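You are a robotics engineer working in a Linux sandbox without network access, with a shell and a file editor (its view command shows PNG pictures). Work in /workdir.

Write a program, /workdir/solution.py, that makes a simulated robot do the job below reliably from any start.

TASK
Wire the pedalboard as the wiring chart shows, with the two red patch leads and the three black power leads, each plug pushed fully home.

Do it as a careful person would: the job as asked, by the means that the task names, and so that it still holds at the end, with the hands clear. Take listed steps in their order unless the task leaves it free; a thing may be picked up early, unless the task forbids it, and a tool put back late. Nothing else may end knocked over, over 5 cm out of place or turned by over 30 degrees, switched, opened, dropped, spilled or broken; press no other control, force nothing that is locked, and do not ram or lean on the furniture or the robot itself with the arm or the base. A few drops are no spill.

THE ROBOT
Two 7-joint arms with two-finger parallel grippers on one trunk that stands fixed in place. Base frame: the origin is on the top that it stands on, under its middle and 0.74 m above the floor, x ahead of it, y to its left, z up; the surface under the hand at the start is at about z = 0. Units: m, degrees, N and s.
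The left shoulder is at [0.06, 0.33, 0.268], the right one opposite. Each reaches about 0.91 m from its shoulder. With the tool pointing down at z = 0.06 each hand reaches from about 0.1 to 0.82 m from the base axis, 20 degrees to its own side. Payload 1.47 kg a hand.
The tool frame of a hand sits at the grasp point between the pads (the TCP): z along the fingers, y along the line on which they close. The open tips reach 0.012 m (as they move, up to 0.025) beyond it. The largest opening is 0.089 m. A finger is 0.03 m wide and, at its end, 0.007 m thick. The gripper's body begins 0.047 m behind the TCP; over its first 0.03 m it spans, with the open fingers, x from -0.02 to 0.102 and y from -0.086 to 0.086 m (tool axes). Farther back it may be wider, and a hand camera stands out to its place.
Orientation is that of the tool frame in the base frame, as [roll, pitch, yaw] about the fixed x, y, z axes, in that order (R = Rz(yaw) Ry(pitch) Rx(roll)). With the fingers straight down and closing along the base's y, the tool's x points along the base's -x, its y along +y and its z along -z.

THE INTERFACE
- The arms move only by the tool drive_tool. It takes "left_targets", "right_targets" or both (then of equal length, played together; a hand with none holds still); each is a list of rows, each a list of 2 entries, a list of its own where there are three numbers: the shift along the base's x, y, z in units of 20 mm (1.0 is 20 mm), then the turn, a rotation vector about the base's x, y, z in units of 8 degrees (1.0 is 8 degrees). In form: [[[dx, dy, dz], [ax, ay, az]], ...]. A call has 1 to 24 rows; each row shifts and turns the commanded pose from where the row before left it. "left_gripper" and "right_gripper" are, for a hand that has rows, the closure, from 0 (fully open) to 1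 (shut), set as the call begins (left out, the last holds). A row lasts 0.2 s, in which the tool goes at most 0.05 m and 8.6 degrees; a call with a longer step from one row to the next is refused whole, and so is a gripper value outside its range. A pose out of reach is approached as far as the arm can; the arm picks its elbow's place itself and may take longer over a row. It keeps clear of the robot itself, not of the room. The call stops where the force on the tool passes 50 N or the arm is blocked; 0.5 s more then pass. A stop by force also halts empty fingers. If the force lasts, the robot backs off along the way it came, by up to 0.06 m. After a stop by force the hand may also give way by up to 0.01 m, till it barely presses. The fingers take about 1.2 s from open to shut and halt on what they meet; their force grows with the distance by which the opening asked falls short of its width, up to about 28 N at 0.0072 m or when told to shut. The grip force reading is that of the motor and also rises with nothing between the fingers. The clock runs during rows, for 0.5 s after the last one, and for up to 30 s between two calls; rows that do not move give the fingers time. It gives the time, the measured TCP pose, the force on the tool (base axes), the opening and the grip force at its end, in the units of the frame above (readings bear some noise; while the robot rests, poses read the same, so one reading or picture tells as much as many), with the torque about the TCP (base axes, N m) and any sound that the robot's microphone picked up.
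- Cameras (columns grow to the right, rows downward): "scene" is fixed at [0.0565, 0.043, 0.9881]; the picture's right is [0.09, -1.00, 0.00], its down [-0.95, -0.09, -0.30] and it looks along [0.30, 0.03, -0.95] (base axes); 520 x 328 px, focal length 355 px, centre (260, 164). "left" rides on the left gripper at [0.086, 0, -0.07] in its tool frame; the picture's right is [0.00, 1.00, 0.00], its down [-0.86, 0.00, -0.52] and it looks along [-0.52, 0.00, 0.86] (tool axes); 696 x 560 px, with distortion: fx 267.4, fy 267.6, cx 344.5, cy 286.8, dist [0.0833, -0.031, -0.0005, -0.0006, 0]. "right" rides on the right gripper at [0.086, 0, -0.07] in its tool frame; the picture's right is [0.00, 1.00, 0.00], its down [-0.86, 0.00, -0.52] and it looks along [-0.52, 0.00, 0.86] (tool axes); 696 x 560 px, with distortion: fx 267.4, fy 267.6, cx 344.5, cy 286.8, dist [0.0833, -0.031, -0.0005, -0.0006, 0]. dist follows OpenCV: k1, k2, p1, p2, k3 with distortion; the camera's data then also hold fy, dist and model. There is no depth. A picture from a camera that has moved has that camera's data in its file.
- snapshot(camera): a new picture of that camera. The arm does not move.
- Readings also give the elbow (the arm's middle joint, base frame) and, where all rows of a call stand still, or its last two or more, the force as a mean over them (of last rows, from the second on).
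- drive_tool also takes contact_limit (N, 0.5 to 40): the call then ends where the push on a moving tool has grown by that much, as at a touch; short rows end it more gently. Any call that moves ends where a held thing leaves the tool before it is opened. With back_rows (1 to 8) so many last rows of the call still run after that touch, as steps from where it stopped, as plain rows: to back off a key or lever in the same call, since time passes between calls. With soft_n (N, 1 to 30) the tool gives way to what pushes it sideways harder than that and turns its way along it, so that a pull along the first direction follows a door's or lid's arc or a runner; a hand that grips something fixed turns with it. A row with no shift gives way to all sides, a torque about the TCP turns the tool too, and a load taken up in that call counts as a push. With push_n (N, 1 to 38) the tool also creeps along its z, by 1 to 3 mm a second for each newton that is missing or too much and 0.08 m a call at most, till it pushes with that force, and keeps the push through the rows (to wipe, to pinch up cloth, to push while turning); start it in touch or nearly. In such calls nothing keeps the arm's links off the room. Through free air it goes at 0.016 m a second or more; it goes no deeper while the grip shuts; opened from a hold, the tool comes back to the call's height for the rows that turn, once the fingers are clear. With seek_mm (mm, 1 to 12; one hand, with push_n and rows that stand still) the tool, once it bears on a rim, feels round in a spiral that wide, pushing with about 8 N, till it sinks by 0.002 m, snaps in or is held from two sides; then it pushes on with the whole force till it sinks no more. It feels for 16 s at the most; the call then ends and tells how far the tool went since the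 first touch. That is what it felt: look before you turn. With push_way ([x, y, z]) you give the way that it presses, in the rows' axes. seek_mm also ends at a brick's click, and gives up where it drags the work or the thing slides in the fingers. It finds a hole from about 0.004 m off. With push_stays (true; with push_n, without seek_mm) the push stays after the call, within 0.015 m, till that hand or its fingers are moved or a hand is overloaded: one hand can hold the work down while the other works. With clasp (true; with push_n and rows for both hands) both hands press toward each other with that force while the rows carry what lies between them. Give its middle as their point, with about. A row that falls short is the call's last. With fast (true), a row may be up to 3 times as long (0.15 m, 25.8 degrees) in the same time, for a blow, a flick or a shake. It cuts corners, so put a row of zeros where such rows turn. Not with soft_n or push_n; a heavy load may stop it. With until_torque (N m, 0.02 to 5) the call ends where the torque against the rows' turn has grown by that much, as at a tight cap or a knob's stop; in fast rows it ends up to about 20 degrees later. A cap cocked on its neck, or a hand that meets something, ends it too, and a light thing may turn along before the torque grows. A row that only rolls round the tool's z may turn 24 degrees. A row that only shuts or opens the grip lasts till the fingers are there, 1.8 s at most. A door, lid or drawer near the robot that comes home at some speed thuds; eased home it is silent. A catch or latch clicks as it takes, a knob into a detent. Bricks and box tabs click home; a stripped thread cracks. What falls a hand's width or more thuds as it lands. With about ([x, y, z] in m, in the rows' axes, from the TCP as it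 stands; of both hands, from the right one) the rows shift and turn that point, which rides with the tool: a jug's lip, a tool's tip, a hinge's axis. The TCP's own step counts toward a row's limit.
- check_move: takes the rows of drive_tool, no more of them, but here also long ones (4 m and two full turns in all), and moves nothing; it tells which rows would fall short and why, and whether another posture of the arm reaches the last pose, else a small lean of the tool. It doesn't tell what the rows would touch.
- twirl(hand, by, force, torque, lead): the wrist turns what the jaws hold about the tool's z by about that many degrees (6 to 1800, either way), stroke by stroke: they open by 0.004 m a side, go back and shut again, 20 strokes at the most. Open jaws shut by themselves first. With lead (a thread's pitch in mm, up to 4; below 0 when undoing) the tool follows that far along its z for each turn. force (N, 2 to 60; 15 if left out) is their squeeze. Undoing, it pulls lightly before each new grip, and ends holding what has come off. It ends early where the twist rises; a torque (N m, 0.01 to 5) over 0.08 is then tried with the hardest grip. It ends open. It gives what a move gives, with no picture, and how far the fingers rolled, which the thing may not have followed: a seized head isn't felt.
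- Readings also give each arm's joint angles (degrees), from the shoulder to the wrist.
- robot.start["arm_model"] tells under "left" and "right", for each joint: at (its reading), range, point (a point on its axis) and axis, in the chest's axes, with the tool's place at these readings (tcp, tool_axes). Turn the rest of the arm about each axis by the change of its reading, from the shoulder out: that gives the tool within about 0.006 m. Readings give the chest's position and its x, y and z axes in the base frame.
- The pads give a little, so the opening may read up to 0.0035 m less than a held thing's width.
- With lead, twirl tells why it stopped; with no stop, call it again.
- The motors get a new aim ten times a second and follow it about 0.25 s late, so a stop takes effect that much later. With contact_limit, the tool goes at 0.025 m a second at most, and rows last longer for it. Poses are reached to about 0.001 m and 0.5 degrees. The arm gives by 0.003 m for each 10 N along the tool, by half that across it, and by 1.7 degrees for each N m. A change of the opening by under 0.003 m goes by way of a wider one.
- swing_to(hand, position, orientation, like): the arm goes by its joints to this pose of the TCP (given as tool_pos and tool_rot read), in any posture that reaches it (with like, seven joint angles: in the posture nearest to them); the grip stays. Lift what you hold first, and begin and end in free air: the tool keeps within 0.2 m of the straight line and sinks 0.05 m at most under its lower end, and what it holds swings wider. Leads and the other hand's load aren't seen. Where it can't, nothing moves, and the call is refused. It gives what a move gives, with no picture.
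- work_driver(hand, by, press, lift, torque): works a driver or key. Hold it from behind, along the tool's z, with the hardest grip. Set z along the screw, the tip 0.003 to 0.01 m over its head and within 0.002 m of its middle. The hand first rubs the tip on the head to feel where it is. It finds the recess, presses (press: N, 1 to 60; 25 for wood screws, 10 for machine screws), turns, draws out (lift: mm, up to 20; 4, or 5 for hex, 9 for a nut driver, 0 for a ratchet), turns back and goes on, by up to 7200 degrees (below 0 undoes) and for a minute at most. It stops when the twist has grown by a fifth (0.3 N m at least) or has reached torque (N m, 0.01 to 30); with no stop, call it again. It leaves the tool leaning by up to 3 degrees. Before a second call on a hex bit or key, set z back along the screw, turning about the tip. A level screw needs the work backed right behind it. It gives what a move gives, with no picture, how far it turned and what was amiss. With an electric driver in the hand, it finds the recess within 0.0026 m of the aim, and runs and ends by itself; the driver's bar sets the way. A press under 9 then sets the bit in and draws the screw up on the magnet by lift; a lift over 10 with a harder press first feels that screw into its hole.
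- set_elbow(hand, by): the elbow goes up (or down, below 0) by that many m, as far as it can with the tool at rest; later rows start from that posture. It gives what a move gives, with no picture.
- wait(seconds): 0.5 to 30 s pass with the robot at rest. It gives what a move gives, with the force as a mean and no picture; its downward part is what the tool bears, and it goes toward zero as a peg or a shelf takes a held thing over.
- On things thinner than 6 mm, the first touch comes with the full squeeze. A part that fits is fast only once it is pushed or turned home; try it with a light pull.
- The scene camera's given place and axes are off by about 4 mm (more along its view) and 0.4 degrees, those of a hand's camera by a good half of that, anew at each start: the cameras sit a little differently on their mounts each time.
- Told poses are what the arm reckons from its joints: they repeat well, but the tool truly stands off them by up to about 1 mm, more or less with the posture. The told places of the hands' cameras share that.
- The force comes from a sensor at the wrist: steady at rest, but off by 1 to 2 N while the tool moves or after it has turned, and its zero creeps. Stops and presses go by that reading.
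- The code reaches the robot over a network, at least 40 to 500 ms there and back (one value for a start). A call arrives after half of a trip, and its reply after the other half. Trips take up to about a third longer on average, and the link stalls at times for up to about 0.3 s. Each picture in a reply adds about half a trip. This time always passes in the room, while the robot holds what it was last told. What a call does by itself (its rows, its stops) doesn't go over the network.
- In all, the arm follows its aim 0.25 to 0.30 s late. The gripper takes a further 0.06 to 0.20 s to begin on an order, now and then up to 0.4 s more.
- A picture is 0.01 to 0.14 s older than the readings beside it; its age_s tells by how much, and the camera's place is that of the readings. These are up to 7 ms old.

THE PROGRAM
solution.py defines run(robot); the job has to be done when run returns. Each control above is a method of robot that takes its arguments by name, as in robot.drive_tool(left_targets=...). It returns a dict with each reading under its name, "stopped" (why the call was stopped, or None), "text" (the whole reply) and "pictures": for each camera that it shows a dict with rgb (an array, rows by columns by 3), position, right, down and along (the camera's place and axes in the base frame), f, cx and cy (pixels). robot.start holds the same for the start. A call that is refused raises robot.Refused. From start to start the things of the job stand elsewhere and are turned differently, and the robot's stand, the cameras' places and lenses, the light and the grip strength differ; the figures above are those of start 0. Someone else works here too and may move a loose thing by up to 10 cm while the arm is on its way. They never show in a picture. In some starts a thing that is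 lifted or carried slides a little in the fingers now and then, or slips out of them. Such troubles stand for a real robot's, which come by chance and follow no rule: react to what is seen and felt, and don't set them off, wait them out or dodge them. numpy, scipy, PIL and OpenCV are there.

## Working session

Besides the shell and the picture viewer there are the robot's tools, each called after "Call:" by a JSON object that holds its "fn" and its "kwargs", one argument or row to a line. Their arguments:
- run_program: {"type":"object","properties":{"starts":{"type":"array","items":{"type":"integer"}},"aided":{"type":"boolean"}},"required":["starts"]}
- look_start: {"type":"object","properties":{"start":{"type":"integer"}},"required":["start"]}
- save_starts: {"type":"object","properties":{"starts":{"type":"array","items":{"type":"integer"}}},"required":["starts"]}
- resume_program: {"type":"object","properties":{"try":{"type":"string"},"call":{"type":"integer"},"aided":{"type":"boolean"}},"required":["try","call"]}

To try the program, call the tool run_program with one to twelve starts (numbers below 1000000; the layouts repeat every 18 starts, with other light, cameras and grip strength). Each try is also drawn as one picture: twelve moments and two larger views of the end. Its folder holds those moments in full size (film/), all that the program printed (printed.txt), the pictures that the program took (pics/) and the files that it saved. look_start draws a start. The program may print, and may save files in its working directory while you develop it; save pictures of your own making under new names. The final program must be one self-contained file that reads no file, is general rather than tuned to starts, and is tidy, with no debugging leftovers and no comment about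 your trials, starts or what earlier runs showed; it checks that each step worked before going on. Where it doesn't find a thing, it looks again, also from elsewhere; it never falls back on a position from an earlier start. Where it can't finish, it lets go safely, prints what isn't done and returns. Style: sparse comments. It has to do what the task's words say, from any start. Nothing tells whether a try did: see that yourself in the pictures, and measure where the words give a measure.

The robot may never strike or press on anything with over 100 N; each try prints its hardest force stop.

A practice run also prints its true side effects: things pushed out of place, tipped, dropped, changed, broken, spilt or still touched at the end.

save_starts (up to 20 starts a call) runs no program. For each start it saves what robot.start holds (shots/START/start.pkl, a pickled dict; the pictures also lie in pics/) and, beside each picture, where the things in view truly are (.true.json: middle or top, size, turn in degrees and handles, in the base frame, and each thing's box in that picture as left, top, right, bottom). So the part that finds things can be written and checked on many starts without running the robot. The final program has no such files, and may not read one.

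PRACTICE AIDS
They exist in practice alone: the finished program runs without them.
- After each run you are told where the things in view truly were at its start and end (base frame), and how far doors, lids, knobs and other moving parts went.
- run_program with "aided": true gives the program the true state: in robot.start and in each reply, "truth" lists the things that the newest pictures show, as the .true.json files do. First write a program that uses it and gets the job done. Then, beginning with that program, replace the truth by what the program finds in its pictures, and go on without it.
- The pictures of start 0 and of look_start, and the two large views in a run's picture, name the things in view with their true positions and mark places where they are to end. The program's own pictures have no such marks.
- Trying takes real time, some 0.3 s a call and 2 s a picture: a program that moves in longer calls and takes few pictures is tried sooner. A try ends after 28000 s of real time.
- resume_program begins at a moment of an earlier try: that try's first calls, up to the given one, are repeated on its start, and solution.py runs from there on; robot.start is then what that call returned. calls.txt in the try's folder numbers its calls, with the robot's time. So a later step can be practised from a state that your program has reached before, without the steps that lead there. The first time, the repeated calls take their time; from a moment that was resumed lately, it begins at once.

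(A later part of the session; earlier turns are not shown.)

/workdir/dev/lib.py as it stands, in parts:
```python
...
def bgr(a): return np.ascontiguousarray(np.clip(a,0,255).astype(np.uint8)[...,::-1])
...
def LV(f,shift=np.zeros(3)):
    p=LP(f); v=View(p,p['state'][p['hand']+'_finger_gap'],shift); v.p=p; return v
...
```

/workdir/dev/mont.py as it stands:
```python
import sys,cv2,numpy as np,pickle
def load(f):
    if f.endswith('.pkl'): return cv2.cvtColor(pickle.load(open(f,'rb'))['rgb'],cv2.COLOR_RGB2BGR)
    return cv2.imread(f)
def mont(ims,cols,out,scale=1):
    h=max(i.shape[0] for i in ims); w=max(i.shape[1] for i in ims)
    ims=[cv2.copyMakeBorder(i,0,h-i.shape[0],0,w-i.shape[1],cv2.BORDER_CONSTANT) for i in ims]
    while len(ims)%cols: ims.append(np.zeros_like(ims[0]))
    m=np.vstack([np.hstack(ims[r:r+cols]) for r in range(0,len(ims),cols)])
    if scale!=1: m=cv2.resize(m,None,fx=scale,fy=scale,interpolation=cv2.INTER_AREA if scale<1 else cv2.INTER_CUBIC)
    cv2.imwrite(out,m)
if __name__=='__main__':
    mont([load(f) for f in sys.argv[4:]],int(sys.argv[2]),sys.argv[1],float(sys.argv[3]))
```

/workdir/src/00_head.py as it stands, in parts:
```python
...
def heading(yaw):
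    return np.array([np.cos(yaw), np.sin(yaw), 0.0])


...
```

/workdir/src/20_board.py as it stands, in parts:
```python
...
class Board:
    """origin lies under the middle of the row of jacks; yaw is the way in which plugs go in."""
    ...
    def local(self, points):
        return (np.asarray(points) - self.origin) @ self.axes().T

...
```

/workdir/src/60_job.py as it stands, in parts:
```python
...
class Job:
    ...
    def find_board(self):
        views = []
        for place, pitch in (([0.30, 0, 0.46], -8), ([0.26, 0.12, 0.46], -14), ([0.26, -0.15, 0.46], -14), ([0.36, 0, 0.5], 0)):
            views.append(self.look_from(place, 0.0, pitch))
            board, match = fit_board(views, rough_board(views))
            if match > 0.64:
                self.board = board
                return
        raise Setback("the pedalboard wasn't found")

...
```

```bash
cd /workdir; sed -n 1,135p runs/007_start21/log.txt | grep -v "push_home" | cut -c1-190
```

```text
   [1] 2s prepare l [249.8, 380.2, 329.7] [-179.9, 0.0, -180.0] F[0.0, 0.2, 0.0] g22.3 r [250.2, -380.1, 329.7] [179.9, 0.2, 179.8] F[0.2, 0.1, 0.3] g22.0 
   [2] snapshot left prepare
   [3] snapshot right prepare
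   [4] 6s look_from r [375.8, 0.6, 377.8] [-179.8, -7.9, -179.9] F[0.5, 0.3, 0.6] g22.0 
   [5] snapshot right look_from
   [6] 9s look_from r [505.7, 26.2, 347.9] [-179.9, 46.0, -176.3] F[-1.1, 0.0, -1.1] g22.0 
   [7] snapshot right look_from
   [8] 11s look_from r [367.0, 17.1, 164.0] [-179.8, 15.1, -176.2] F[-0.6, 0.0, -0.3] g22.0 
   [9] snapshot right look_from
   [10] 14s park r [249.8, -380.4, 329.9] [179.5, 0.2, 179.9] F[0.0, 0.2, 0.0] g22.0 
   [11] 18s look_from l [367.8, 19.3, 165.7] [180.0, 14.9, -176.5] F[0.2, 0.6, 0.0] g22.3 
   [12] snapshot left look_from
   [13] 21s look_from l [430.1, 21.0, 240.1] [-180.0, -25.0, -176.7] F[-0.2, 0.2, 0.1] g22.3 
   [14] snapshot left look_from
standing {}
lead red 2.7 (None, [-165.0, -331.0], -90, 0.89) (None, [-270.0, 111.0], 132, 0.95)
lead red 2.9 (None, [-105.0, -264.0], -92, 0.94) (None, [-85.0, 208.0], 88, 0.93)
lead black 3.6 (None, [-183.0, 260.0], 98, 0.99) (None, [-136.0, -112.0], -83, 0.98)
lead black 3.4 (None, [-231.0, -212.0], -94, 0.99) (None, [-211.0, 164.0], 88, 0.98)
lead black 6.1 (None, [-50.0, -295.0], -88, 0.94) (None, [-69.0, 79.0], 93, 0.98)
MOVE black 8 0.0 [ -50. -295.]
   [15] check ['right_targets'] 'right hand would fall short: row 5 (row 5: the arm would meet the other arm; short by 0.003 m and 1.0 degrees; no clear posture reaches the last pose from he
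   [16] check ['left_targets'] 'left hand would fall short: row 2, 3 (row 2: joint 7 at its end (1 is at the shoulder); short by 0.021 m and 6.0 degrees; another posture of the arm reaches t
   [17] check ['left_targets'] "left hand would fall short: row 9 (row 9: the arm would meet the robot's body; short by 0.046 m and 20.0 degrees; another posture of the arm reaches the last 
SETBACK a plug is out of reach
   [18] 26s let_go l [430.2, 21.2, 240.1] [-180.0, -25.0, -176.7] F[0.2, 0.1, 0.1] g26.4 
   [19] 28s let_go l [429.5, 21.1, 270.1] [-180.0, -25.0, -176.7] F[0.3, 0.2, 0.2] g26.4 
   [20] 29s look_from l [431.5, 21.4, 240.8] [-179.9, -24.9, -176.2] F[0.0, -0.1, 0.1] g22.3 
   [21] snapshot left look_from
standing {}
lead red 2.7 (None, [-270.0, 111.0], 133, 0.95) (None, [-165.0, -331.0], -90, 0.94)
lead red 3.3 (None, [-105.0, -263.0], -92, 0.94) (None, [-85.0, 208.0], 87, 0.94)
lead black 3.5 (None, [-211.0, 165.0], 89, 0.99) (None, [-231.0, -211.0], -94, 0.98)
lead black 4.5 (None, [-183.0, 261.0], 98, 0.98) (None, [-136.0, -112.0], -83, 0.98)
lead black 6.9 (None, [-50.0, -297.0], -88, 0.96) (None, [-69.0, 80.0], 93, 0.97)
MOVE red 3 0.0 [-85. 208.]
   [22] check ['left_targets'] 'every row is in reach'
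   [23] 36s pick_up l [339.2, 220.0, 110.5] [-179.9, -0.1, -88.7] F[0.5, 0.4, -0.5] g30.4 
   [24] snapshot left pick_up
hover [1.1 0.1 0. ] -0.5 1.0 0.019 0.025 0.0
   [25] 38s pick_up l [340.3, 219.6, 43.3] [-180.0, 0.0, -89.7] F[0.3, 0.0, -0.6] g25.1 
   [26] 40s pick_up l [340.0, 219.7, 27.3] [-179.9, 0.0, -89.6] F[0.0, -0.1, -0.2] g25.1 
   [27] 41s pick_up l [339.9, 219.7, 27.3] [-179.9, -0.1, -89.6] F[-0.1, -0.1, -0.2] g13.9 
   [28] 43s pick_up l [340.2, 220.0, 110.3] [-179.9, 0.0, -89.6] F[0.0, -0.1, -0.6] g13.9 
   [29] 46s sight_jack l [370.3, 62.7, 110.0] [179.8, -0.1, -176.3] F[-0.7, 0.4, 0.6] g13.9 
   [30] snapshot left sight_jack
jacks 3 [0, 1, 2, 6, 7, 8, 9, 10] [-0.1  0.2  0. ] -0.22
   [31] 48s sight_jack l [364.6, 152.6, 110.0] [179.9, -0.1, -176.2] F[-0.3, 0.0, 0.3] g13.9 
   [32] snapshot left sight_jack
jacks 3 [4, 5, 6, 7, 8] [ 0.3 -0.5  0. ] -0.23
   [33] 50s sight_jack l [371.5, 37.7, 110.4] [179.8, -0.1, -176.3] F[-0.8, 0.6, 0.9] g13.9 
   [34] snapshot left sight_jack
jacks 3 [0, 1, 2, 7, 8, 9, 10, 11] [0.  0.3 0. ] -0.22
SETBACK the jack ECHO IN wasn't seen
   [35] 52s recover l [316.8, 35.0, 40.3] [179.8, -0.2, -176.2] F[-0.4, 0.5, 0.4] g13.9 
   [36] 53s recover l [317.0, 34.5, 27.9] [179.8, -0.2, -176.2] F[-0.2, 0.1, -0.1] g13.9 
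   [37] 54s let_go l [316.9, 34.5, 28.0] [179.8, -0.2, -176.2] F[-0.2, 0.2, -0.1] g19.5 
   [38] 56s let_go l [317.2, 34.4, 58.0] [179.9, -0.1, -176.2] F[-0.2, -0.1, -0.1] g19.5 
   [39] 58s look_from l [430.8, 21.6, 240.4] [-179.7, -24.8, -176.5] F[0.2, -0.1, -0.3] g22.0 
   [40] snapshot left look_from
standing {}
lead red 3.3 (None, [-268.0, 113.0], 128, 0.95) (None, [-164.0, -333.0], -91, 0.91)
lead red 5.1 (None, [-107.0, -250.0], -90, 0.95) (None, [-121.0, 26.0], -18, 0.9)
lead black 5.3 (None, [-211.0, 166.0], 90, 0.98) (None, [-232.0, -211.0], -94, 0.99)
lead black 4.2 (None, [-144.0, -115.0], -78, 0.77) (None, [-189.0, 261.0], 99, 0.98)
lead black 7.3 (None, [-69.0, 81.0], 93, 0.98) (None, [-50.0, -296.0], -87, 0.93)
MOVE black 7 0.0 [-69.  81.]
   [41] check ['left_targets'] 'every row is in reach'
   [42] 64s pick_up l [365.4, 91.1, 110.2] [180.0, 0.0, -83.3] F[0.4, -0.2, -0.7] g26.7 
   [43] snapshot left pick_up
hover [0.9 0.1 0. ] 0.0 1.0 0.019 0.022 0.0
   [44] 66s pick_up l [365.5, 91.4, 42.7] [-179.9, 0.0, -83.3] F[0.3, -0.3, -0.6] g21.7 
   [45] 68s pick_up l [366.0, 91.2, 27.2] [-179.9, 0.0, -83.3] F[-0.2, -0.3, -0.1] g21.7 
   [46] 69s pick_up l [365.7, 91.3, 27.2] [-180.0, 0.0, -83.5] F[0.0, -0.3, -0.1] g10.9 
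   [47] 70s pick_up l [365.5, 91.1, 110.5] [-180.0, 0.0, -83.5] F[0.0, 0.3, -0.4] g10.9 
   [48] 74s sight_jack l [379.9, -85.6, 110.1] [179.7, 0.0, -176.3] F[-0.5, -0.1, 0.4] g10.9 
   [49] snapshot left sight_jack
jacks 7 [2, 3, 4, 5, 6, 10, 11] [-0.3  1.1  0. ] -0.24
   [50] 76s sight_jack l [374.3, 4.5, 110.0] [179.7, 0.1, -176.1] F[-0.5, -0.2, 0.7] g10.9 
   [51] snapshot left sight_jack
jacks 7 [0, 1, 2, 3, 4, 8, 9, 10, 11] [-0.4  0.6  0. ] -0.28
   [52] 78s sight_jack l [381.5, -109.7, 109.9] [179.7, 0.0, -176.1] F[-0.4, 0.3, 0.2] g10.9 
   [53] snapshot left sight_jack
jacks 7 [3, 4, 5, 6, 7, 11] [-0.3  1.1  0. ] -0.29
   [54] 81s plug l [407.1, -36.8, 56.2] [179.7, 0.0, -176.7] F[-0.5, 0.1, 0.3] g10.9 
push [-14.9   0.8  -0.1] [0. 0. 0.]
push [-11.2   0.8  -0.2] [-0.1 -0.1 -0.1]
push [-9.7  0.1 -0.6] [-1.  -1.8 -1. ]
push [-8.3 -0.  -0.8] [-1.8 -2.2 -1.8]
push [-6.4  0.1 -1. ] [-2.9 -0.1  0.6]
push [-5.6 -0.2 -0.9] [-5.4 -0.8  1.1]
push [-4.5 -0.2 -0.7] [-7.3  0.2  2. ]
push [-2.7 -0.3 -0.7] [-6.  -0.2 -0.2]
push [-0.2 -0.2 -0.8] [-5.8 -0.4  0.5]
   [64] 90s let_go l [422.8, -36.0, 56.7] [179.9, 0.2, -176.9] F[-0.4, 0.3, 0.5] g20.8 
   [65] 92s let_go l [423.8, -36.7, 86.2] [179.8, 0.2, -176.9] F[-0.6, -0.2, 0.5] g20.8 
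   [66] 94s look_from l [429.7, 20.4, 239.6] [179.8, -25.0, -176.3] F[-0.6, 0.1, 1.0] g21.7 
   [67] snapshot left look_from
standing {7: 0.002}
lead red 6.6 (None, [-105.0, -252.0], -84, 0.95) (None, [-121.0, 26.0], -19, 0.92)
lead red 2.8 (None, [-164.0, -333.0], -90, 0.95) (None, [-268.0, 112.0], 128, 0.94)
lead black 5.0 (7, [-14.0, -58.0], 0, 1.0) (None, [-53.0, -307.0], -72, 0.97)
lead black 4.7 (None, [-212.0, 164.0], 88, 0.99) (None, [-232.0, -212.0], -94, 0.98)
lead black 28.4 (None, [-189.0, 260.0], 99, 0.98) (None, [-144.0, -118.0], 108, 0.64)
MOVE black 10 1.5 [ -53. -307.]
   [68] check ['right_targets'] 'every row is in reach'
   [69] 102s park l [249.5, 379.6, 330.7] [-179.9, -0.4, 179.9] F[-0.3, 0.0, 0.7] g21.7 
   [70] 104s pick_up r [402.7, -283.8, 109.3] [-179.7, 0.0, 111.5] F[1.6, -1.1, -0.2] g27.3 
   [71] snapshot right pick_up
hover [1.1 3.7 0. ] 0.0 1.0 0.019 0.022 0.0
   [72] 106s pick_up r [404.6, -280.6, 42.5] [-179.9, 0.0, 111.5] F[1.5, -1.2, 0.0] g22.0 
   [73] 107s pick_up r [404.1, -280.5, 26.5] [-179.9, 0.0, 111.5] F[0.1, -0.2, 0.0] g22.0 
   [74] 109s pick_up r [404.0, -280.5, 26.3] [-179.9, 0.0, 111.5] F[0.2, -0.3, 0.0] g10.9 
   [75] 110s pick_up r [404.5, -280.7, 109.8] [180.0, 0.1, 111.5] F[0.4, 0.0, -0.4] g10.9 
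   [76] 113s sight_jack r [380.7, -110.4, 109.5] [179.8, -0.3, -176.4] F[-1.8, 1.0, -0.3] g10.9 
   [77] snapshot right sight_jack
jacks 10 [3, 4, 5, 6, 11] [-0.7  1.7  0. ] -0.17
   [78] 115s sight_jack r [386.6, -200.6, 109.3] [179.8, -0.1, -176.4] F[-1.8, 1.2, -0.1] g10.9 
   [79] snapshot right sight_jack
jacks 10 [6, 8, 9] [-0.5  2.5  0. ] 0.07
   [80] 117s sight_jack r [380.0, -85.3, 109.7] [179.9, -0.1, -176.5] F[-2.0, 0.9, -0.4] g10.9 
   [81] snapshot right sight_jack
jacks 10 [3, 4, 5, 6, 10, 11] [-0.9  1.6  0. ] -0.11
   [82] 119s plug r [412.8, -152.4, 55.9] [179.9, -0.1, -176.4] F[-1.9, 1.1, -0.1] g10.9 
push [-16.4  -1.   -0.4] [0. 0. 0.]
```

View /workdir/runs/007_start21/film.png

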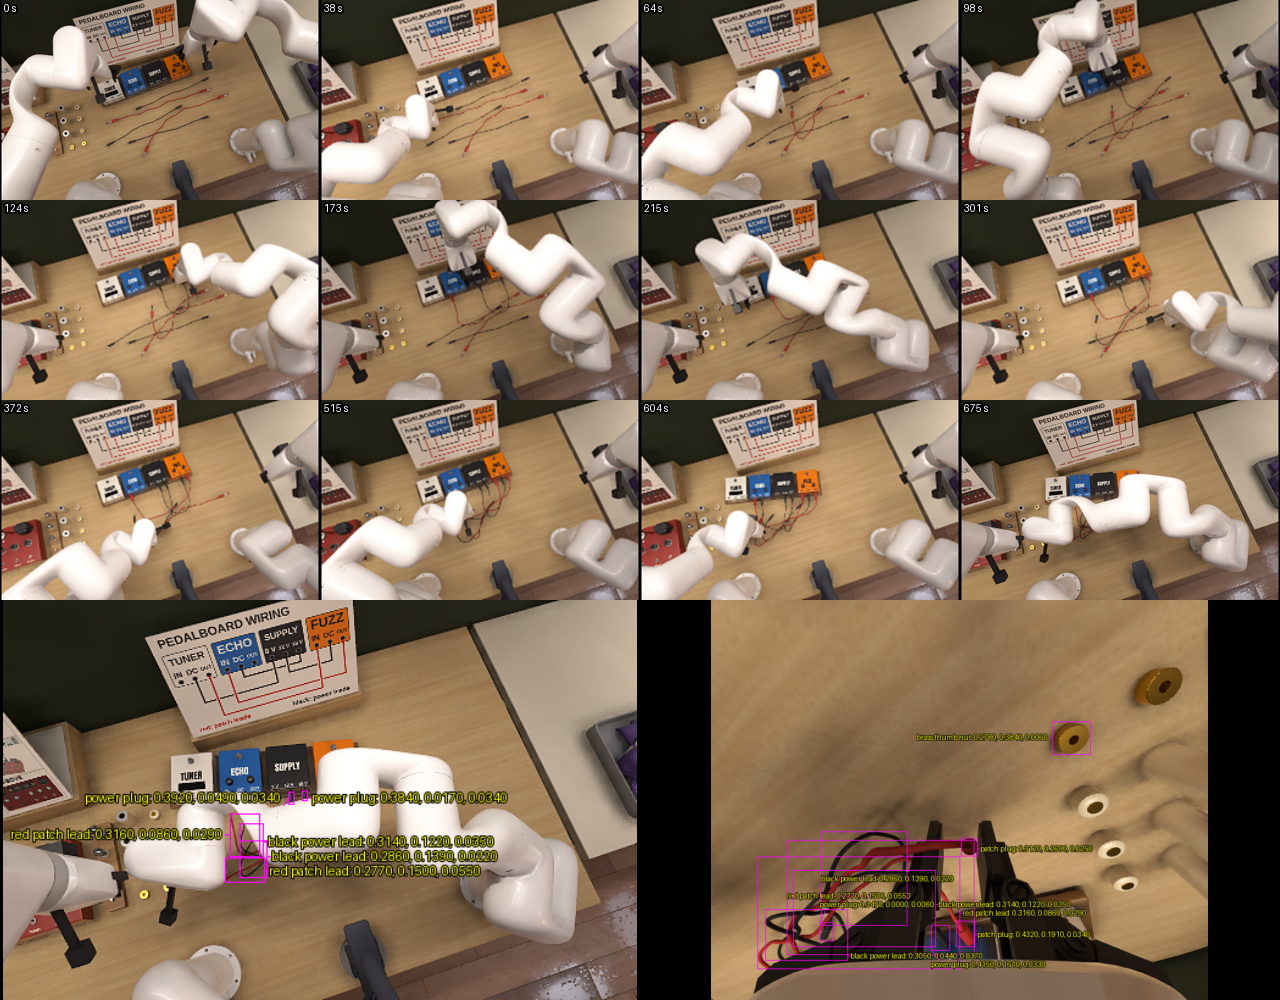

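```bash
cd /workdir && cat > dev/brief.py <<'E'
import sys,re
# condensed log: python dev/brief.py run [from] [to]
L=open(sys.argv[1]+'/log.txt').read().splitlines()
a=int(sys.argv[2]) if len(sys.argv)>2 else 0; b=int(sys.argv[3]) if len(sys.argv)>3 else 10**9
n=0; push=[]
for l in L:
    m=re.match(r'\s+\[(\d+)\]',l)
    if m: n=int(m.group(1))
    if not a<=n<=b: continue
    if l.startswith('push '):
        v=[float(x) for x in re.findall(r'-?\d+\.?\d*',l)]; push.append(v); continue
    if 'push_home' in l:
        if 'heard' in l or 'stopped' in l: push.append(l[l.index(' g')+1:].split(' ',1)[1])
        continue
    if push:
        print('  push',' '.join(p if isinstance(p,str) else '%.0f:%.0f'%(p[0],-p[3]) for p in push),'| end',[p for p in push if not isinstance(p,str)][-1][1:3],'side max',max(max(abs(p[4]),abs(p[5])) for p in push if not isinstance(p,str))); push=[]
    if m:
        if 'heard' in l or 'stopped' in l or 'short' in l: print(l.strip()[:230])
    elif l.startswith('lead'):
        if '-l' in sys.argv: print(l)
    else: print('%d'%n,l[:200])
E
python dev/brief.py runs/007_start21 80 999
```

```text
81 jacks 10 [3, 4, 5, 6, 10, 11] [-0.9  1.6  0. ] -0.11
  push -16:-0 -11:-0 -11:0 -9:2 -8:3 -6:6 -5:8 heard: snap -2:6 | end [-1.1, -1.4] side max 2.5
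94 standing {7: 0.001, 10: 0.003}
94 MOVE red 3 0.0 [-122.   26.]
97 hover [ 5.6 -0.2  0. ] 0.0 0.99 0.019 0.025 0.0
103 jacks 3 [0, 1, 2, 8] [0.8 1.  0. ] -0.15
105 jacks 3 [4, 5, 6, 8] [ 1.1 -1.1  0. ] -0.21
107 jacks 3 [0, 1, 2, 3, 8, 9] [0.7 0.5 0. ] -0.16
  push -34:-0 -30:-0 -27:0 -26:2 -25:4 -23:2 -18:2 -15:4 -13:3 -9:4 -8:8 -8:8 -8:11 -5:9 -2:9 -1:9 1:9 heard: snap 3:10 | end [-1.9, -2.0] side max 3.2
130 standing {7: 0.002, 10: 0.004, 3: -0.001}
130 MOVE red 11 0.0 [-111. -222.]
133 hover [1.1 3.3 0. ] 0.5 1.0 0.019 0.025 0.0
139 jacks 11 [4, 5, 6, 8] [-1.5  0.4  0. ] -0.41
141 jacks 11 [6, 8, 9] [-1.1  0.9  0. ] -0.15
143 jacks 11 [4, 5, 6, 11] [-1.   0.4  0. ] -0.3
  push -33:-0 -30:-0 -27:0 -26:0 -24:0 -20:0 -16:5 -15:3 -13:3 -11:3 -9:10 -8:10 -6:10 -5:10 -2:10 -0:10 heard: snap 1:10 | end [-0.6, -1.0] side max 5.3
165 standing {7: 0.002, 10: 0.004, 3: -0.002, 11: 0.0}
169 MOVE black 1 0.0 [-183.  261.]
173 hover [2.4 0.1 0. ] 1.0 1.0 0.019 0.022 0.0
179 jacks 1 [0, 4, 5, 6, 8] [1.4 0.3 0. ] -0.38
181 jacks 1 [2, 4, 5] [ 1.5 -0.2  0. ] -0.37
183 jacks 1 [0, 5, 6, 8, 9] [1.3 0.9 0. ] -0.44
183 SETBACK the jack TUNER DC wasn't seen
189 standing {7: 0.001, 10: 0.004, 3: -0.001, 11: 0.001}
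193 MOVE black 1 0.0 [-115.  106.]
[194] check ['right_targets'] 'right hand would fall short: row 2, 3, 4 (row 2: the arm would meet the other arm; short by 0.211 m and 11.0 degrees; no clear posture reaches the last pose from here; it does with the tool turned by
197 hover [ 2.  -0.5  0. ] -0.5 1.0 0.019 0.022 0.0
203 jacks 1 [0, 4, 5, 6, 8] [ 0.7 -0.2  0. ] -0.36
205 jacks 1 [2, 4, 5] [ 0.2 -0.5  0. ] -0.31
207 jacks 1 [0, 5, 6, 8] [0.3 0.6 0. ] -0.36
207 SETBACK the jack TUNER DC wasn't seen
213 standing {7: 0.002, 10: 0.003, 3: -0.001, 11: 0.0}
213 MOVE black 8 0.0 [-232. -211.]
217 hover [1.2 2.5 0. ] 2.0 1.0 0.019 0.022 0.0
223 jacks 8 [1, 2, 4, 5, 9] [-0.5 -0.1  0. ] -0.1
225 jacks 8 [4, 5, 6] [-0.8  0.2  0. ] -0.22
227 jacks 8 [0, 1, 2, 4, 8, 9] [-0.3  0.3  0. ] -0.13
  push -16:-0 -12:0 -11:2 -9:2 -7:4 -7:6 -6:8 -3:6 heard: snap -1:8 | end [0.1, -0.7] side max 3.5
241 standing {7: 0.001, 10: 0.003, 3: -0.001, 11: 0.0, 8: 0.002}
241 MOVE black 4 0.63 [-221.  145.]
[242] check ['left_targets'] 'left hand would fall short: row 6 (row 6: the arm would meet the other arm; short by 0.026 m and 10.0 degrees; no clear posture reaches the last pose from here; it does with the tool turned by [-15.0,
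245 hover [3.1 1.  0. ] 0.0 0.88 0.019 0.016 1.34
245 SETBACK the plug isn't clear
249 standing {7: 0.003, 10: 0.005, 3: -0.002, 11: 0.002, 8: 0.002}
249 MOVE black 4 2.47 [-221.  145.]
249 draw out Grip(pose=Pose(place=array([0.21108559, 0.1052458 , 0.0268    ]), yaw=np.float64(1.714546326794901), pitch=0.0, roll=0.0), opening=0.016, back=0.024, risk=np.float64(0.168)) Pose(place=array(
[253] 352s draw_out l [211.1, 105.9, 28.5] [179.7, 0.1, -81.9] F[-0.2, 0.5, 1.7] g16.1 stopped in row 9 (left hand): the force on the tool changed by as much as was asked; the commanded pose now lies on the row's line, as far alon
254 SETBACK the cable isn't held
258 standing {7: 0.002, 10: 0.004, 3: -0.001, 11: 0.001, 8: 0.002}
258 MOVE black 4 2.8 [-222.  148.]
258 draw out Grip(pose=Pose(place=array([0.21317587, 0.08767394, 0.0268    ]), yaw=np.float64(1.7132506665659955), pitch=0.0, roll=0.0), opening=0.016, back=0.044, risk=np.float64(0.3159500675201416)) Pos
[261] 371s draw_out l [213.8, 87.6, 25.5] [-179.8, 0.1, -81.6] F[0.5, -0.2, 0.5] g16.1 stopped in row 9 (left hand): the force on the tool changed by as much as was asked; the commanded pose now lies on the row's line, as far alon
267 standing {7: 0.003, 10: 0.003, 3: -0.001, 11: 0.001, 8: 0.002}
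267 MOVE black 4 0.0 [-179.   93.]
270 hover [1.4 2.8 0. ] 0.5 0.92 0.019 0.022 0.0
276 jacks 4 [0, 1, 2, 9] [-0.   0.5  0. ] -0.31
278 jacks 4 [0, 5, 6] [0.5 0.2 0. ] -0.27
280 jacks 4 [0, 1, 2, 9] [0.3 0.9 0. ] -0.27
280 SETBACK the jack ECHO DC wasn't seen
286 standing {7: 0.001, 10: 0.003, 3: -0.001, 11: 0.0, 8: 0.002}
286 MOVE black 4 0.0 [-92. -32.]
[287] check ['right_targets'] 'right hand would fall short: row 2, 3, 4 (row 2: the arm would meet the other arm; short by 0.015 m and 1.0 degrees; no clear posture reaches the last pose from here; it does with the tool turned by 
290 hover [0.5 1.6 0. ] -7.5 0.98 0.019 0.022 0.0
296 jacks 4 [0, 1, 2, 9] [0.3 0.7 0. ] -0.25
298 jacks 4 [0, 5, 6] [ 0.2 -0.1  0. ] -0.19
300 jacks 4 [0, 1, 2, 4, 9] [-0.1  0.3  0. ] -0.16
  push -16:-0 -12:0 -10:1 -9:2 -7:4 -6:5 -5:7 -3:6 heard: snap -1:8 | end [-0.8, -1.1] side max 2.0
314 standing {7: 0.002, 10: 0.003, 3: -0.001, 11: 0.001, 8: 0.001, 4: 0.001}
314 MOVE red 9 0.0 [-163. -314.]
318 hover [2.4 5.4 0. ] -0.5 1.0 0.019 0.025 0.0
324 jacks 9 [2, 5, 6] [-0.7  2.   0. ] -0.15
326 jacks 9 [5, 6] [-0.9  3.   0. ] -0.38
328 jacks 9 [2, 5, 9] [0.2 2.7 0. ] -0.11
  push -33:-0 -29:0 -28:3 -27:5 -24:1 -20:2 -17:3 -14:3 -12:4 -12:6 -11:7 -10:11 -9:9 -6:9 -4:9 -2:9 heard: snap -0:9 | end [-2.0, -1.1] side max 3.3
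350 standing {7: 0.001, 10: 0.004, 3: -0.001, 11: 0.0, 8: 0.002, 4: 0.002, 9: 0.001}
350 MOVE red 2 0.0 [-273.  112.]
354 hover [ 3.8 -0.7  0. ] 0.5 1.0 0.019 0.025 0.0
360 jacks 2 [0, 1, 5, 6] [ 0.5 -0.7  0. ] -0.32
362 jacks 2 [5, 6] [ 0.1 -2.3  0. ] -0.06
364 jacks 2 [0, 1, 6] [ 0.1 -0.7  0. ] -0.32
364 SETBACK the jack TUNER OUT wasn't seen
[366] 517s recover l [314.3, 84.6, 30.7] [-179.9, 0.0, -176.0] F[0.6, 0.4, 1.8] g13.6 stopped in row 4 (left hand): the force on the tool changed by as much as was asked; the commanded pose now lies on the row's line, as far along
370 standing {7: 0.002, 10: 0.003, 3: -0.001, 11: 0.0, 8: 0.002, 4: 0.002, 9: 0.001}
370 MOVE red 2 2.73 [-120.   78.]
370 draw out Grip(pose=Pose(place=array([0.23834194, 0.10065964, 0.0268    ]), yaw=np.float64(0.4431098788615365), pitch=0.0, roll=0.0), opening=0.016, back=0.052000000000000005, risk=np.float64(0.364)) P
[373] 529s draw_out l [238.1, 100.2, 25.4] [180.0, -0.3, -154.7] F[-0.2, 0.1, 0.4] g16.1 stopped in row 9 (left hand): the force on the tool changed by as much as was asked; the commanded pose now lies on the row's line, as far al
379 standing {7: 0.003, 10: 0.004, 3: -0.001, 11: 0.001, 8: 0.001, 4: 0.001, 9: 0.001}
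383 MOVE red None inf None
383 draw out Grip(pose=Pose(place=array([0.28857982, 0.07964452, 0.0268    ]), yaw=np.float64(1.540162670915816), pitch=0.0, roll=0.0), opening=0.016, back=0.152, risk=np.float64(3.4640000953674317)) Pose
[386] 559s draw_out l [289.3, 78.3, 33.1] [-180.0, 0.0, -92.1] F[0.5, -0.3, 1.9] g15.5 stopped in row 7 (left hand): the force on the tool changed by as much as was asked; the commanded pose now lies on the row's line, as far alon
[388] 566s draw_out l [279.1, 61.3, 101.7] [-180.0, -0.2, -91.7] F[0.2, 0.2, 0.0] g0.3 stopped in row 7 (left hand): the held thing left the tool; the commanded pose is now the measured one
396 standing {7: 0.001, 10: 0.002, 3: -0.001, 11: -0.001, 8: 0.001, 4: 0.001, 9: 0.0}
396 MOVE red 2 1.58 [-71. 111.]
399 hover [ 4.1 -2.1  0. ] 2.0 0.94 0.019 0.025 0.0
405 jacks 2 [0, 1, 5, 6] [ 0.1 -0.   0. ] 0.06
407 jacks 2 [5, 6] [-0.  -0.8  0. ] 0.11
409 jacks 2 [0, 1, 6] [0.2 0.4 0. ] -0.02
409 SETBACK the jack TUNER OUT wasn't seen
415 standing {7: 0.001, 10: 0.002, 3: -0.002, 11: -0.002, 8: 0.001, 4: 0.001, 9: 0.0}
415 MOVE red 2 5.0 [-108.   73.]
415 draw out Grip(pose=Pose(place=array([0.28348996, 0.22593047, 0.0268    ]), yaw=np.float64(-0.4950673636635175), pitch=0.0, roll=0.0), opening=0.016, back=0.024, risk=np.float64(0.168)) Pose(place=arra
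[418] 607s draw_out l [283.4, 226.4, 25.4] [-179.9, 0.0, 151.6] F[0.1, -0.1, 0.2] g15.5 stopped in row 9 (left hand): the force on the tool changed by as much as was asked; the commanded pose now lies on the row's line, as far alo
424 standing {7: 0.0, 10: 0.002, 3: -0.001, 11: -0.002, 8: 0.001, 4: 0.001, 9: -0.001}
424 MOVE red 2 0.09 [-165.  161.]
427 hover [ 4.7 -1.6  0. ] 4.0 0.92 0.019 0.025 0.0
433 jacks 2 [0, 1, 5, 6] [0.7 0.1 0. ] 0.1
435 jacks 2 [5, 6] [ 0.1 -1.   0. ] 0.22
437 jacks 2 [0, 1, 6] [0.1 0.4 0. ] 0.05
437 SETBACK the jack TUNER OUT wasn't seen
[439] 637s recover l [314.6, 194.6, 31.4] [179.8, 0.2, 167.9] F[2.1, 0.3, 1.4] g13.6 stopped in row 4 (left hand): the force on the tool changed by as much as was asked; the commanded pose now lies on the row's line, as far along 
443 standing {7: 0.0, 10: 0.001, 3: -0.002, 11: -0.002, 8: 0.001, 4: 0.001, 9: -0.001}
443 MOVE red 2 3.73 [-119.   76.]
443 draw out Grip(pose=Pose(place=array([0.27108018, 0.23873867, 0.0268    ]), yaw=np.float64(-0.6062247714465743), pitch=0.0, roll=0.0), opening=0.016, back=0.032, risk=np.float64(0.224)) Pose(place=arra
[452] 664s look_from r [270.4, 288.8, 90.8] [-179.6, -0.2, 145.2] F[0.2, -0.5, -0.3] g22.0 right hand out of reach, approached as far as the arm can: row 2 (row 2: the arm would meet the other arm; short by 0.018 m and 0.0 degrees
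[454] 666s look_from r [270.4, 288.7, 90.4] [-179.6, -0.2, 145.1] F[0.1, -0.5, -0.2] g22.0 right hand out of reach, approached as far as the arm can: row 1 (row 1: the arm would meet the other arm; short by 0.019 m and 0.0 degrees
[456] 667s look_from r [270.4, 288.6, 90.4] [-179.6, -0.2, 145.1] F[0.0, -0.4, -0.1] g22.0 right hand out of reach, approached as far as the arm can: row 1 (row 1: the arm would meet the other arm; short by 0.02 m and 0.0 degrees)
[458] 669s look_from r [270.4, 288.7, 90.4] [-179.6, -0.2, 145.1] F[0.0, -0.5, -0.1] g22.0 right hand out of reach, approached as far as the arm can: row 1 (row 1: the arm would meet the other arm; short by 0.02 m and 0.0 degrees)
[460] 670s look_from r [270.4, 288.6, 90.4] [-179.6, -0.2, 145.1] F[0.1, -0.4, 0.0] g22.0 right hand out of reach, approached as far as the arm can: row 1 (row 1: the arm would meet the other arm; short by 0.02 m and 0.0 degrees)
[463] 673s let_go r [270.4, 288.6, 90.4] [-179.6, -0.2, 145.2] F[-0.2, -0.3, -0.1] g26.4 right hand out of reach, approached as far as the arm can: row 1 (row 1: the arm would meet the other arm; short by 0.015 m and 0.0 degrees)
[464] 675s park r [270.6, 288.4, 90.6] [-179.6, -0.2, 145.2] F[-0.2, -0.4, -0.1] g21.7 right hand out of reach, approached as far as the arm can: row 1 (row 1: the arm would meet the other arm; short by 0.02 m and 0.0 degrees)
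464 real 1375 cpu 98
```

```bash
cd /workdir && cat > /tmp/a.py <<'E'
exec(open('/workdir/dev/lib.py').read())
last=None
for f in sorted(glob.glob('runs/007_start21/p*.pkl')):
    p=L(f); t=[t for t in p['truth'] or [] if t['name']=='pedalboard']
    s=(t[0]['centre'],t[0]['yaw']) if t else None
    if s and s!=last: print(f[-22:],s, None if p['board'] is None else (p['board'][0].round(3),round(np.degrees(p['board'][1]),1))); last=s
ims=[]
for n in (165,241,267,350,370,379,396,415,443):
    v=LV(glob.glob(f'runs/007_start21/p{n}*')[0]); im=bgr(v.rgb)[60:360,110:570].copy(); cv2.putText(im,str(n),(5,15),0,.5,(0,255,255)); ims.append(im)
cv2.imwrite('v/a.png',np.vstack([np.hstack(ims[k:k+3]) for k in (0,3,6)]))
E
python /tmp/a.py; sed -n '/\[385\]/,/\[392\]/p' runs/007_start21/log.txt | cut -c1-150; grep -n -m3 -A3 "draw out" runs/007_start30/log.txt | cut -c1-330
```

```text
t21/p009_look_from.pkl ([0.495, 0.025, 0.039], -87.0) (array([0.436, 0.022, 0.   ]), np.float64(3.6))
t21/p350_look_from.pkl ([0.496, 0.025, 0.039], -87.0) (array([0.438, 0.024, 0.   ]), np.float64(3.6))
t21/p381_look_from.pkl ([0.474, 0.09, 0.039], -102.0) (array([0.438, 0.022, 0.   ]), np.float64(3.7))
   [385] 557s draw_out l [288.0, 79.1, 40.6] [179.9, 0.1, -92.0] F[0.8, -0.8, 0.3] g16.1 
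   [386] 559s draw_out l [289.3, 78.3, 33.1] [-180.0, 0.0, -92.1] F[0.5, -0.3, 1.9] g15.5 stopped in row 7 (left hand): the force on the tool changed 
   [387] 564s draw_out l [288.7, 79.5, 33.2] [-180.0, -0.1, -92.0] F[1.0, -0.3, 0.7] g2.5 
   [388] 566s draw_out l [279.1, 61.3, 101.7] [-180.0, -0.2, -91.7] F[0.2, 0.2, 0.0] g0.3 stopped in row 7 (left hand): the held thing left the tool; 
   [389] 568s let_go l [279.7, 62.0, 101.9] [-179.9, -0.1, -91.6] F[0.4, 0.3, -0.1] g16.4 
   [390] 568s let_go l [279.4, 61.7, 131.7] [-179.9, -0.2, -91.6] F[0.1, 0.2, -0.2] g16.4 
   [391] 572s look_from l [432.0, 21.1, 239.7] [-179.9, -25.0, -176.1] F[-0.3, 0.3, 0.9] g22.3 
   [392] snapshot left look_from
24:draw out Grip(pose=Pose(place=array([0.42308737, 0.17769366, 0.0268    ]), yaw=np.float64(0.7476742983363961), pitch=0.0, roll=0.0), opening=0.016, back=0.024, risk=10.168) Pose(place=array([0.22308795, 0.17721219, 0.0268    ]), yaw=np.float64(0.7476742983363961), pitch=0.0, roll=0.0)
25-   [17] check ['left_targets'] 'left hand would fall short: row 2, 3, 4 (row 2: joint 2, 7 at its end (1 is at the shoulder); short by 0.033 m and 16.0 degrees; another posture of the arm reaches the last pose)'
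26-   [18] check ['right_targets'] 'right hand would fall short: row 2, 3, 4, 5 (row 2: the arm would meet the other arm; short by 0.092 m and 7.0 degrees; another posture of the arm reaches the last pose)'
27-   [19] check ['right_targets'] 'right hand would fall short: row 4, 5, 6, 7, 8, 9 (row 4: the arm would meet the other arm; short by 0.033 m and 17.0 degrees; another posture of the arm reaches the last pose)'
--
40:draw out Grip(pose=Pose(place=array([ 0.2275919 , -0.02469054,  0.0268    ]), yaw=np.float64(-2.288509431752871), pitch=0.0, roll=0.0), opening=0.016, back=0.024, risk=np.float64(10.168)) Pose(place=array([0.15077729, 0.15997   , 0.0268    ]), yaw=np.float64(-2.8885094317528712), pitch=0.0, roll=0.0)
41-   [24] check ['right_targets'] 'every row is in reach'
42-SETBACK a cable is out of reach
43-   [25] 48s let_go l [351.3, 59.9, 240.4] [-179.9, -25.0, 135.4] F[-0.4, 0.2, 0.4] g25.5 
--
54:draw out Grip(pose=Pose(place=array([0.41122451, 0.16725577, 0.0268    ]), yaw=np.float64(0.7739354810532417), pitch=0.0, roll=0.0), opening=0.016, back=0.04, risk=np.float64(10.28)) Pose(place=array([0.30496716, 0.27313011, 0.0268    ]), yaw=np.float64(0.7739354810532417), pitch=0.0, roll=0.0)
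55-   [29] check ['left_targets'] 'left hand would fall short: row 3, 4, 5 (row 3: joint 2, 7 at its end (1 is at the shoulder); short by 0.036 m and 19.0 degrees; another posture of the arm reaches the last pose)'
56-   [30] check ['right_targets'] 'right hand would fall short: row 2, 3, 4, 5 (row 2: the arm would meet the other arm; short by 0.083 m and 6.0 degrees; another posture of the arm reaches the last pose)'
57-   [31] check ['right_targets'] 'right hand would fall short: row 4, 5, 6, 7, 8, 9 (row 4: the arm would meet the other arm; short by 0.025 m and 14.0 degrees; another posture of the arm reaches the last pose)'
```

View /workdir/v/a.png

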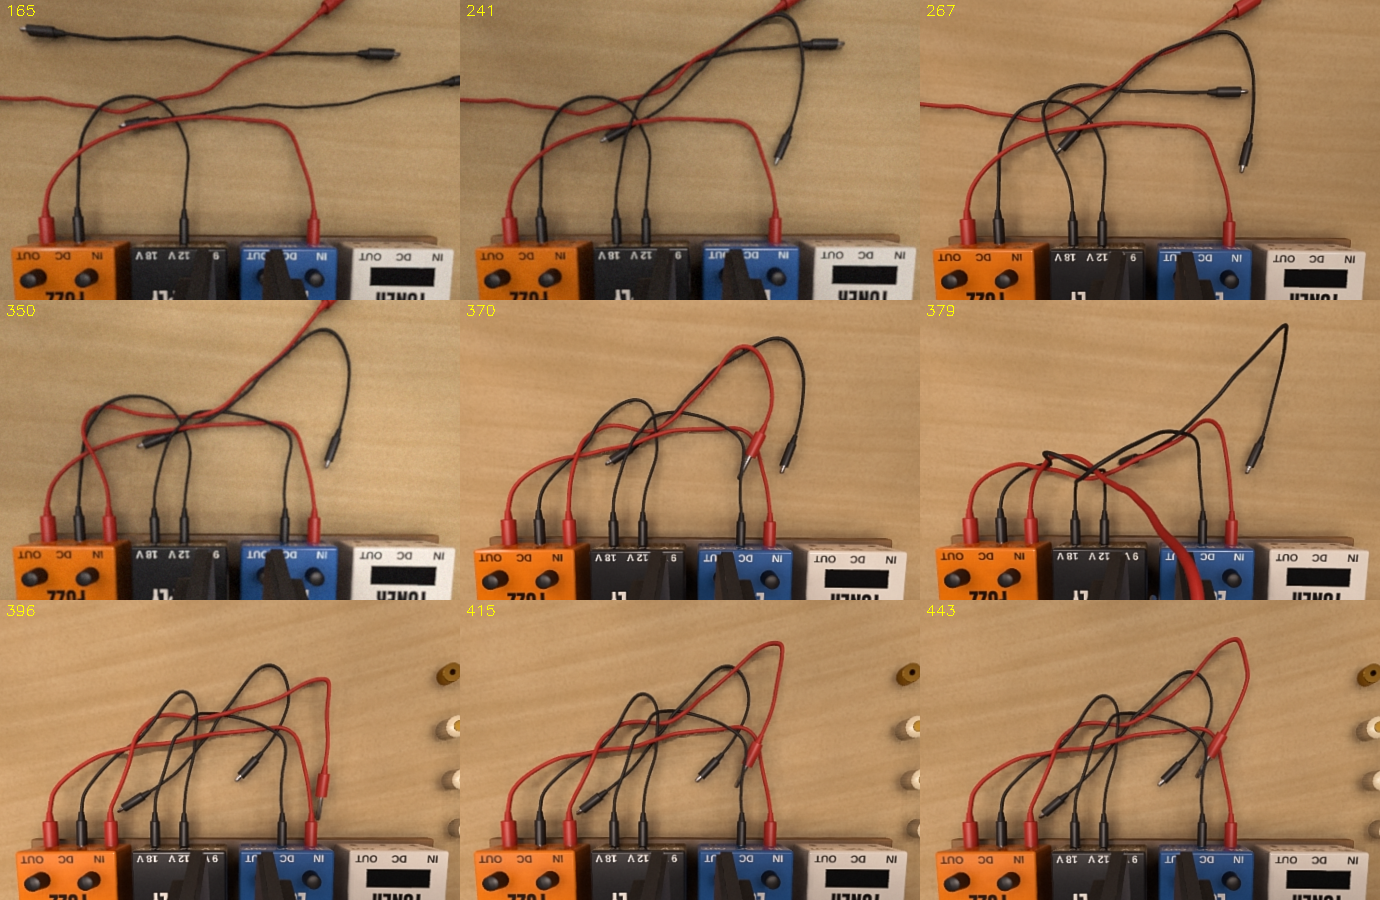

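```bash
cd /workdir && cat > /tmp/a.py <<'E'
exec(open('/workdir/dev/lib.py').read())
ims=[bgr(LV(glob.glob(f'runs/007_start21/p{n}*')[0]).rgb) for n in (379,381)]
cv2.imwrite('v/a.png',np.hstack(ims))
for s in range(18):
    T=[]
    for f in glob.glob(f'shots/{s}/pics/*.true.json')+glob.glob(f'shots/{s}/*.true.json'):
        J=json.load(open(f)); T+=J if isinstance(J,list) else J.get('things',[])
    b=[t for t in T if t['name']=='pedalboard'][0]
    c=np.array(b.get('centre') or b.get('middle')); yaw=np.radians(b['yaw']+90 if 'yaw' in b else 0)
    B=Board(c*[1,1,0]-0.057*heading(yaw),yaw)
    P=sorted({(t['name'][:2],*np.round(B.local(t['centre'])*1000).astype(int).tolist()) for t in T if 'plug' in t['name']},key=lambda p:-p[1])
    print(s,round(np.degrees(yaw)),*['%s(%d,%d%s)'%(p[0],p[1],p[2],',z%d'%p[3] if p[3]>8 else '') for p in P])
E
python /tmp/a.py; sed -n '/\[372\]/,/\[382\]/p' runs/007_start21/log.txt | cut -c1-130; grep -A1 "draw out" runs/007_start21/log.txt | grep "draw out" | sed -n 3p
```

```text
0 -6 po(-47,-180) pa(-65,-260) po(-82,193) po(-104,-232) pa(-116,221) pa(-145,-169) po(-154,138) po(-177,-231) pa(-253,302) po(-280,128)
1 5 po(25,-292) po(-56,72) pa(-72,210) po(-79,-245) po(-115,119) pa(-124,301) pa(-130,-268) pa(-180,-180) po(-238,-126) po(-240,248)
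2 1 po(-43,131) po(-67,249) po(-90,-239) pa(-100,249) pa(-133,-234) po(-160,-110) pa(-178,236) po(-203,155) pa(-208,-246) po(-245,-217)
   [372] 526s draw_out l [237.9, 100.8, 40.1] [179.9, -0.3, -154.7] F[0.2, -0.4, -0.6] g16.1 
   [373] 529s draw_out l [238.1, 100.2, 25.4] [180.0, -0.3, -154.7] F[-0.2, 0.1, 0.4] g16.1 stopped in row 9 (left hand): the forc
   [374] 530s draw_out l [238.1, 100.2, 25.3] [180.0, -0.3, -154.7] F[0.2, -0.2, 0.2] g3.1 
   [375] 534s draw_out l [297.3, -38.5, 33.2] [-179.9, 0.6, -154.7] F[0.8, 1.2, 7.6] g3.1 
   [376] 536s let_go l [297.2, -38.5, 34.9] [-179.9, 0.6, -154.7] F[-0.4, 0.5, 0.5] g16.1 
   [377] 537s let_go l [296.2, -37.6, 59.4] [179.8, 0.3, -154.7] F[0.0, -0.2, 0.0] g16.4 
   [378] 539s look_from l [431.2, 20.3, 239.8] [-179.9, -24.7, -176.3] F[0.2, -0.1, -0.8] g22.3 
   [379] snapshot left look_from
standing {7: 0.003, 10: 0.004, 3: -0.001, 11: 0.001, 8: 0.001, 4: 0.001, 9: 0.001}
   [380] 545s look_from l [361.6, 214.3, 218.0] [-179.8, -24.7, -175.9] F[0.1, -8.9, -0.3] g21.1 
   [381] snapshot left look_from
   [382] 548s look_from l [391.6, -178.8, 222.3] [179.6, -25.2, -176.4] F[0.1, -0.1, 0.6] g22.0 
draw out Grip(pose=Pose(place=array([0.23834194, 0.10065964, 0.0268    ]), yaw=np.float64(0.4431098788615365), pitch=0.0, roll=0.0), opening=0.016, back=0.052000000000000005, risk=np.float64(0.364)) Pose(place=array([ 0.29628614, -0.03769668,  0.0268    ]), yaw=np.float64(0.4431098788615365), pitch=0.0, roll=0.0)Traceback (most recent call last):
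  File "/tmp/a.py", line 8, in <module>
    b=[t for t in T if t['name']=='pedalboard'][0]
      ~~~~~~~~~~~~~~~~~~~~~~~~~~~~~~~~~~~~~~~~~^^^
IndexError: list index out of range
```

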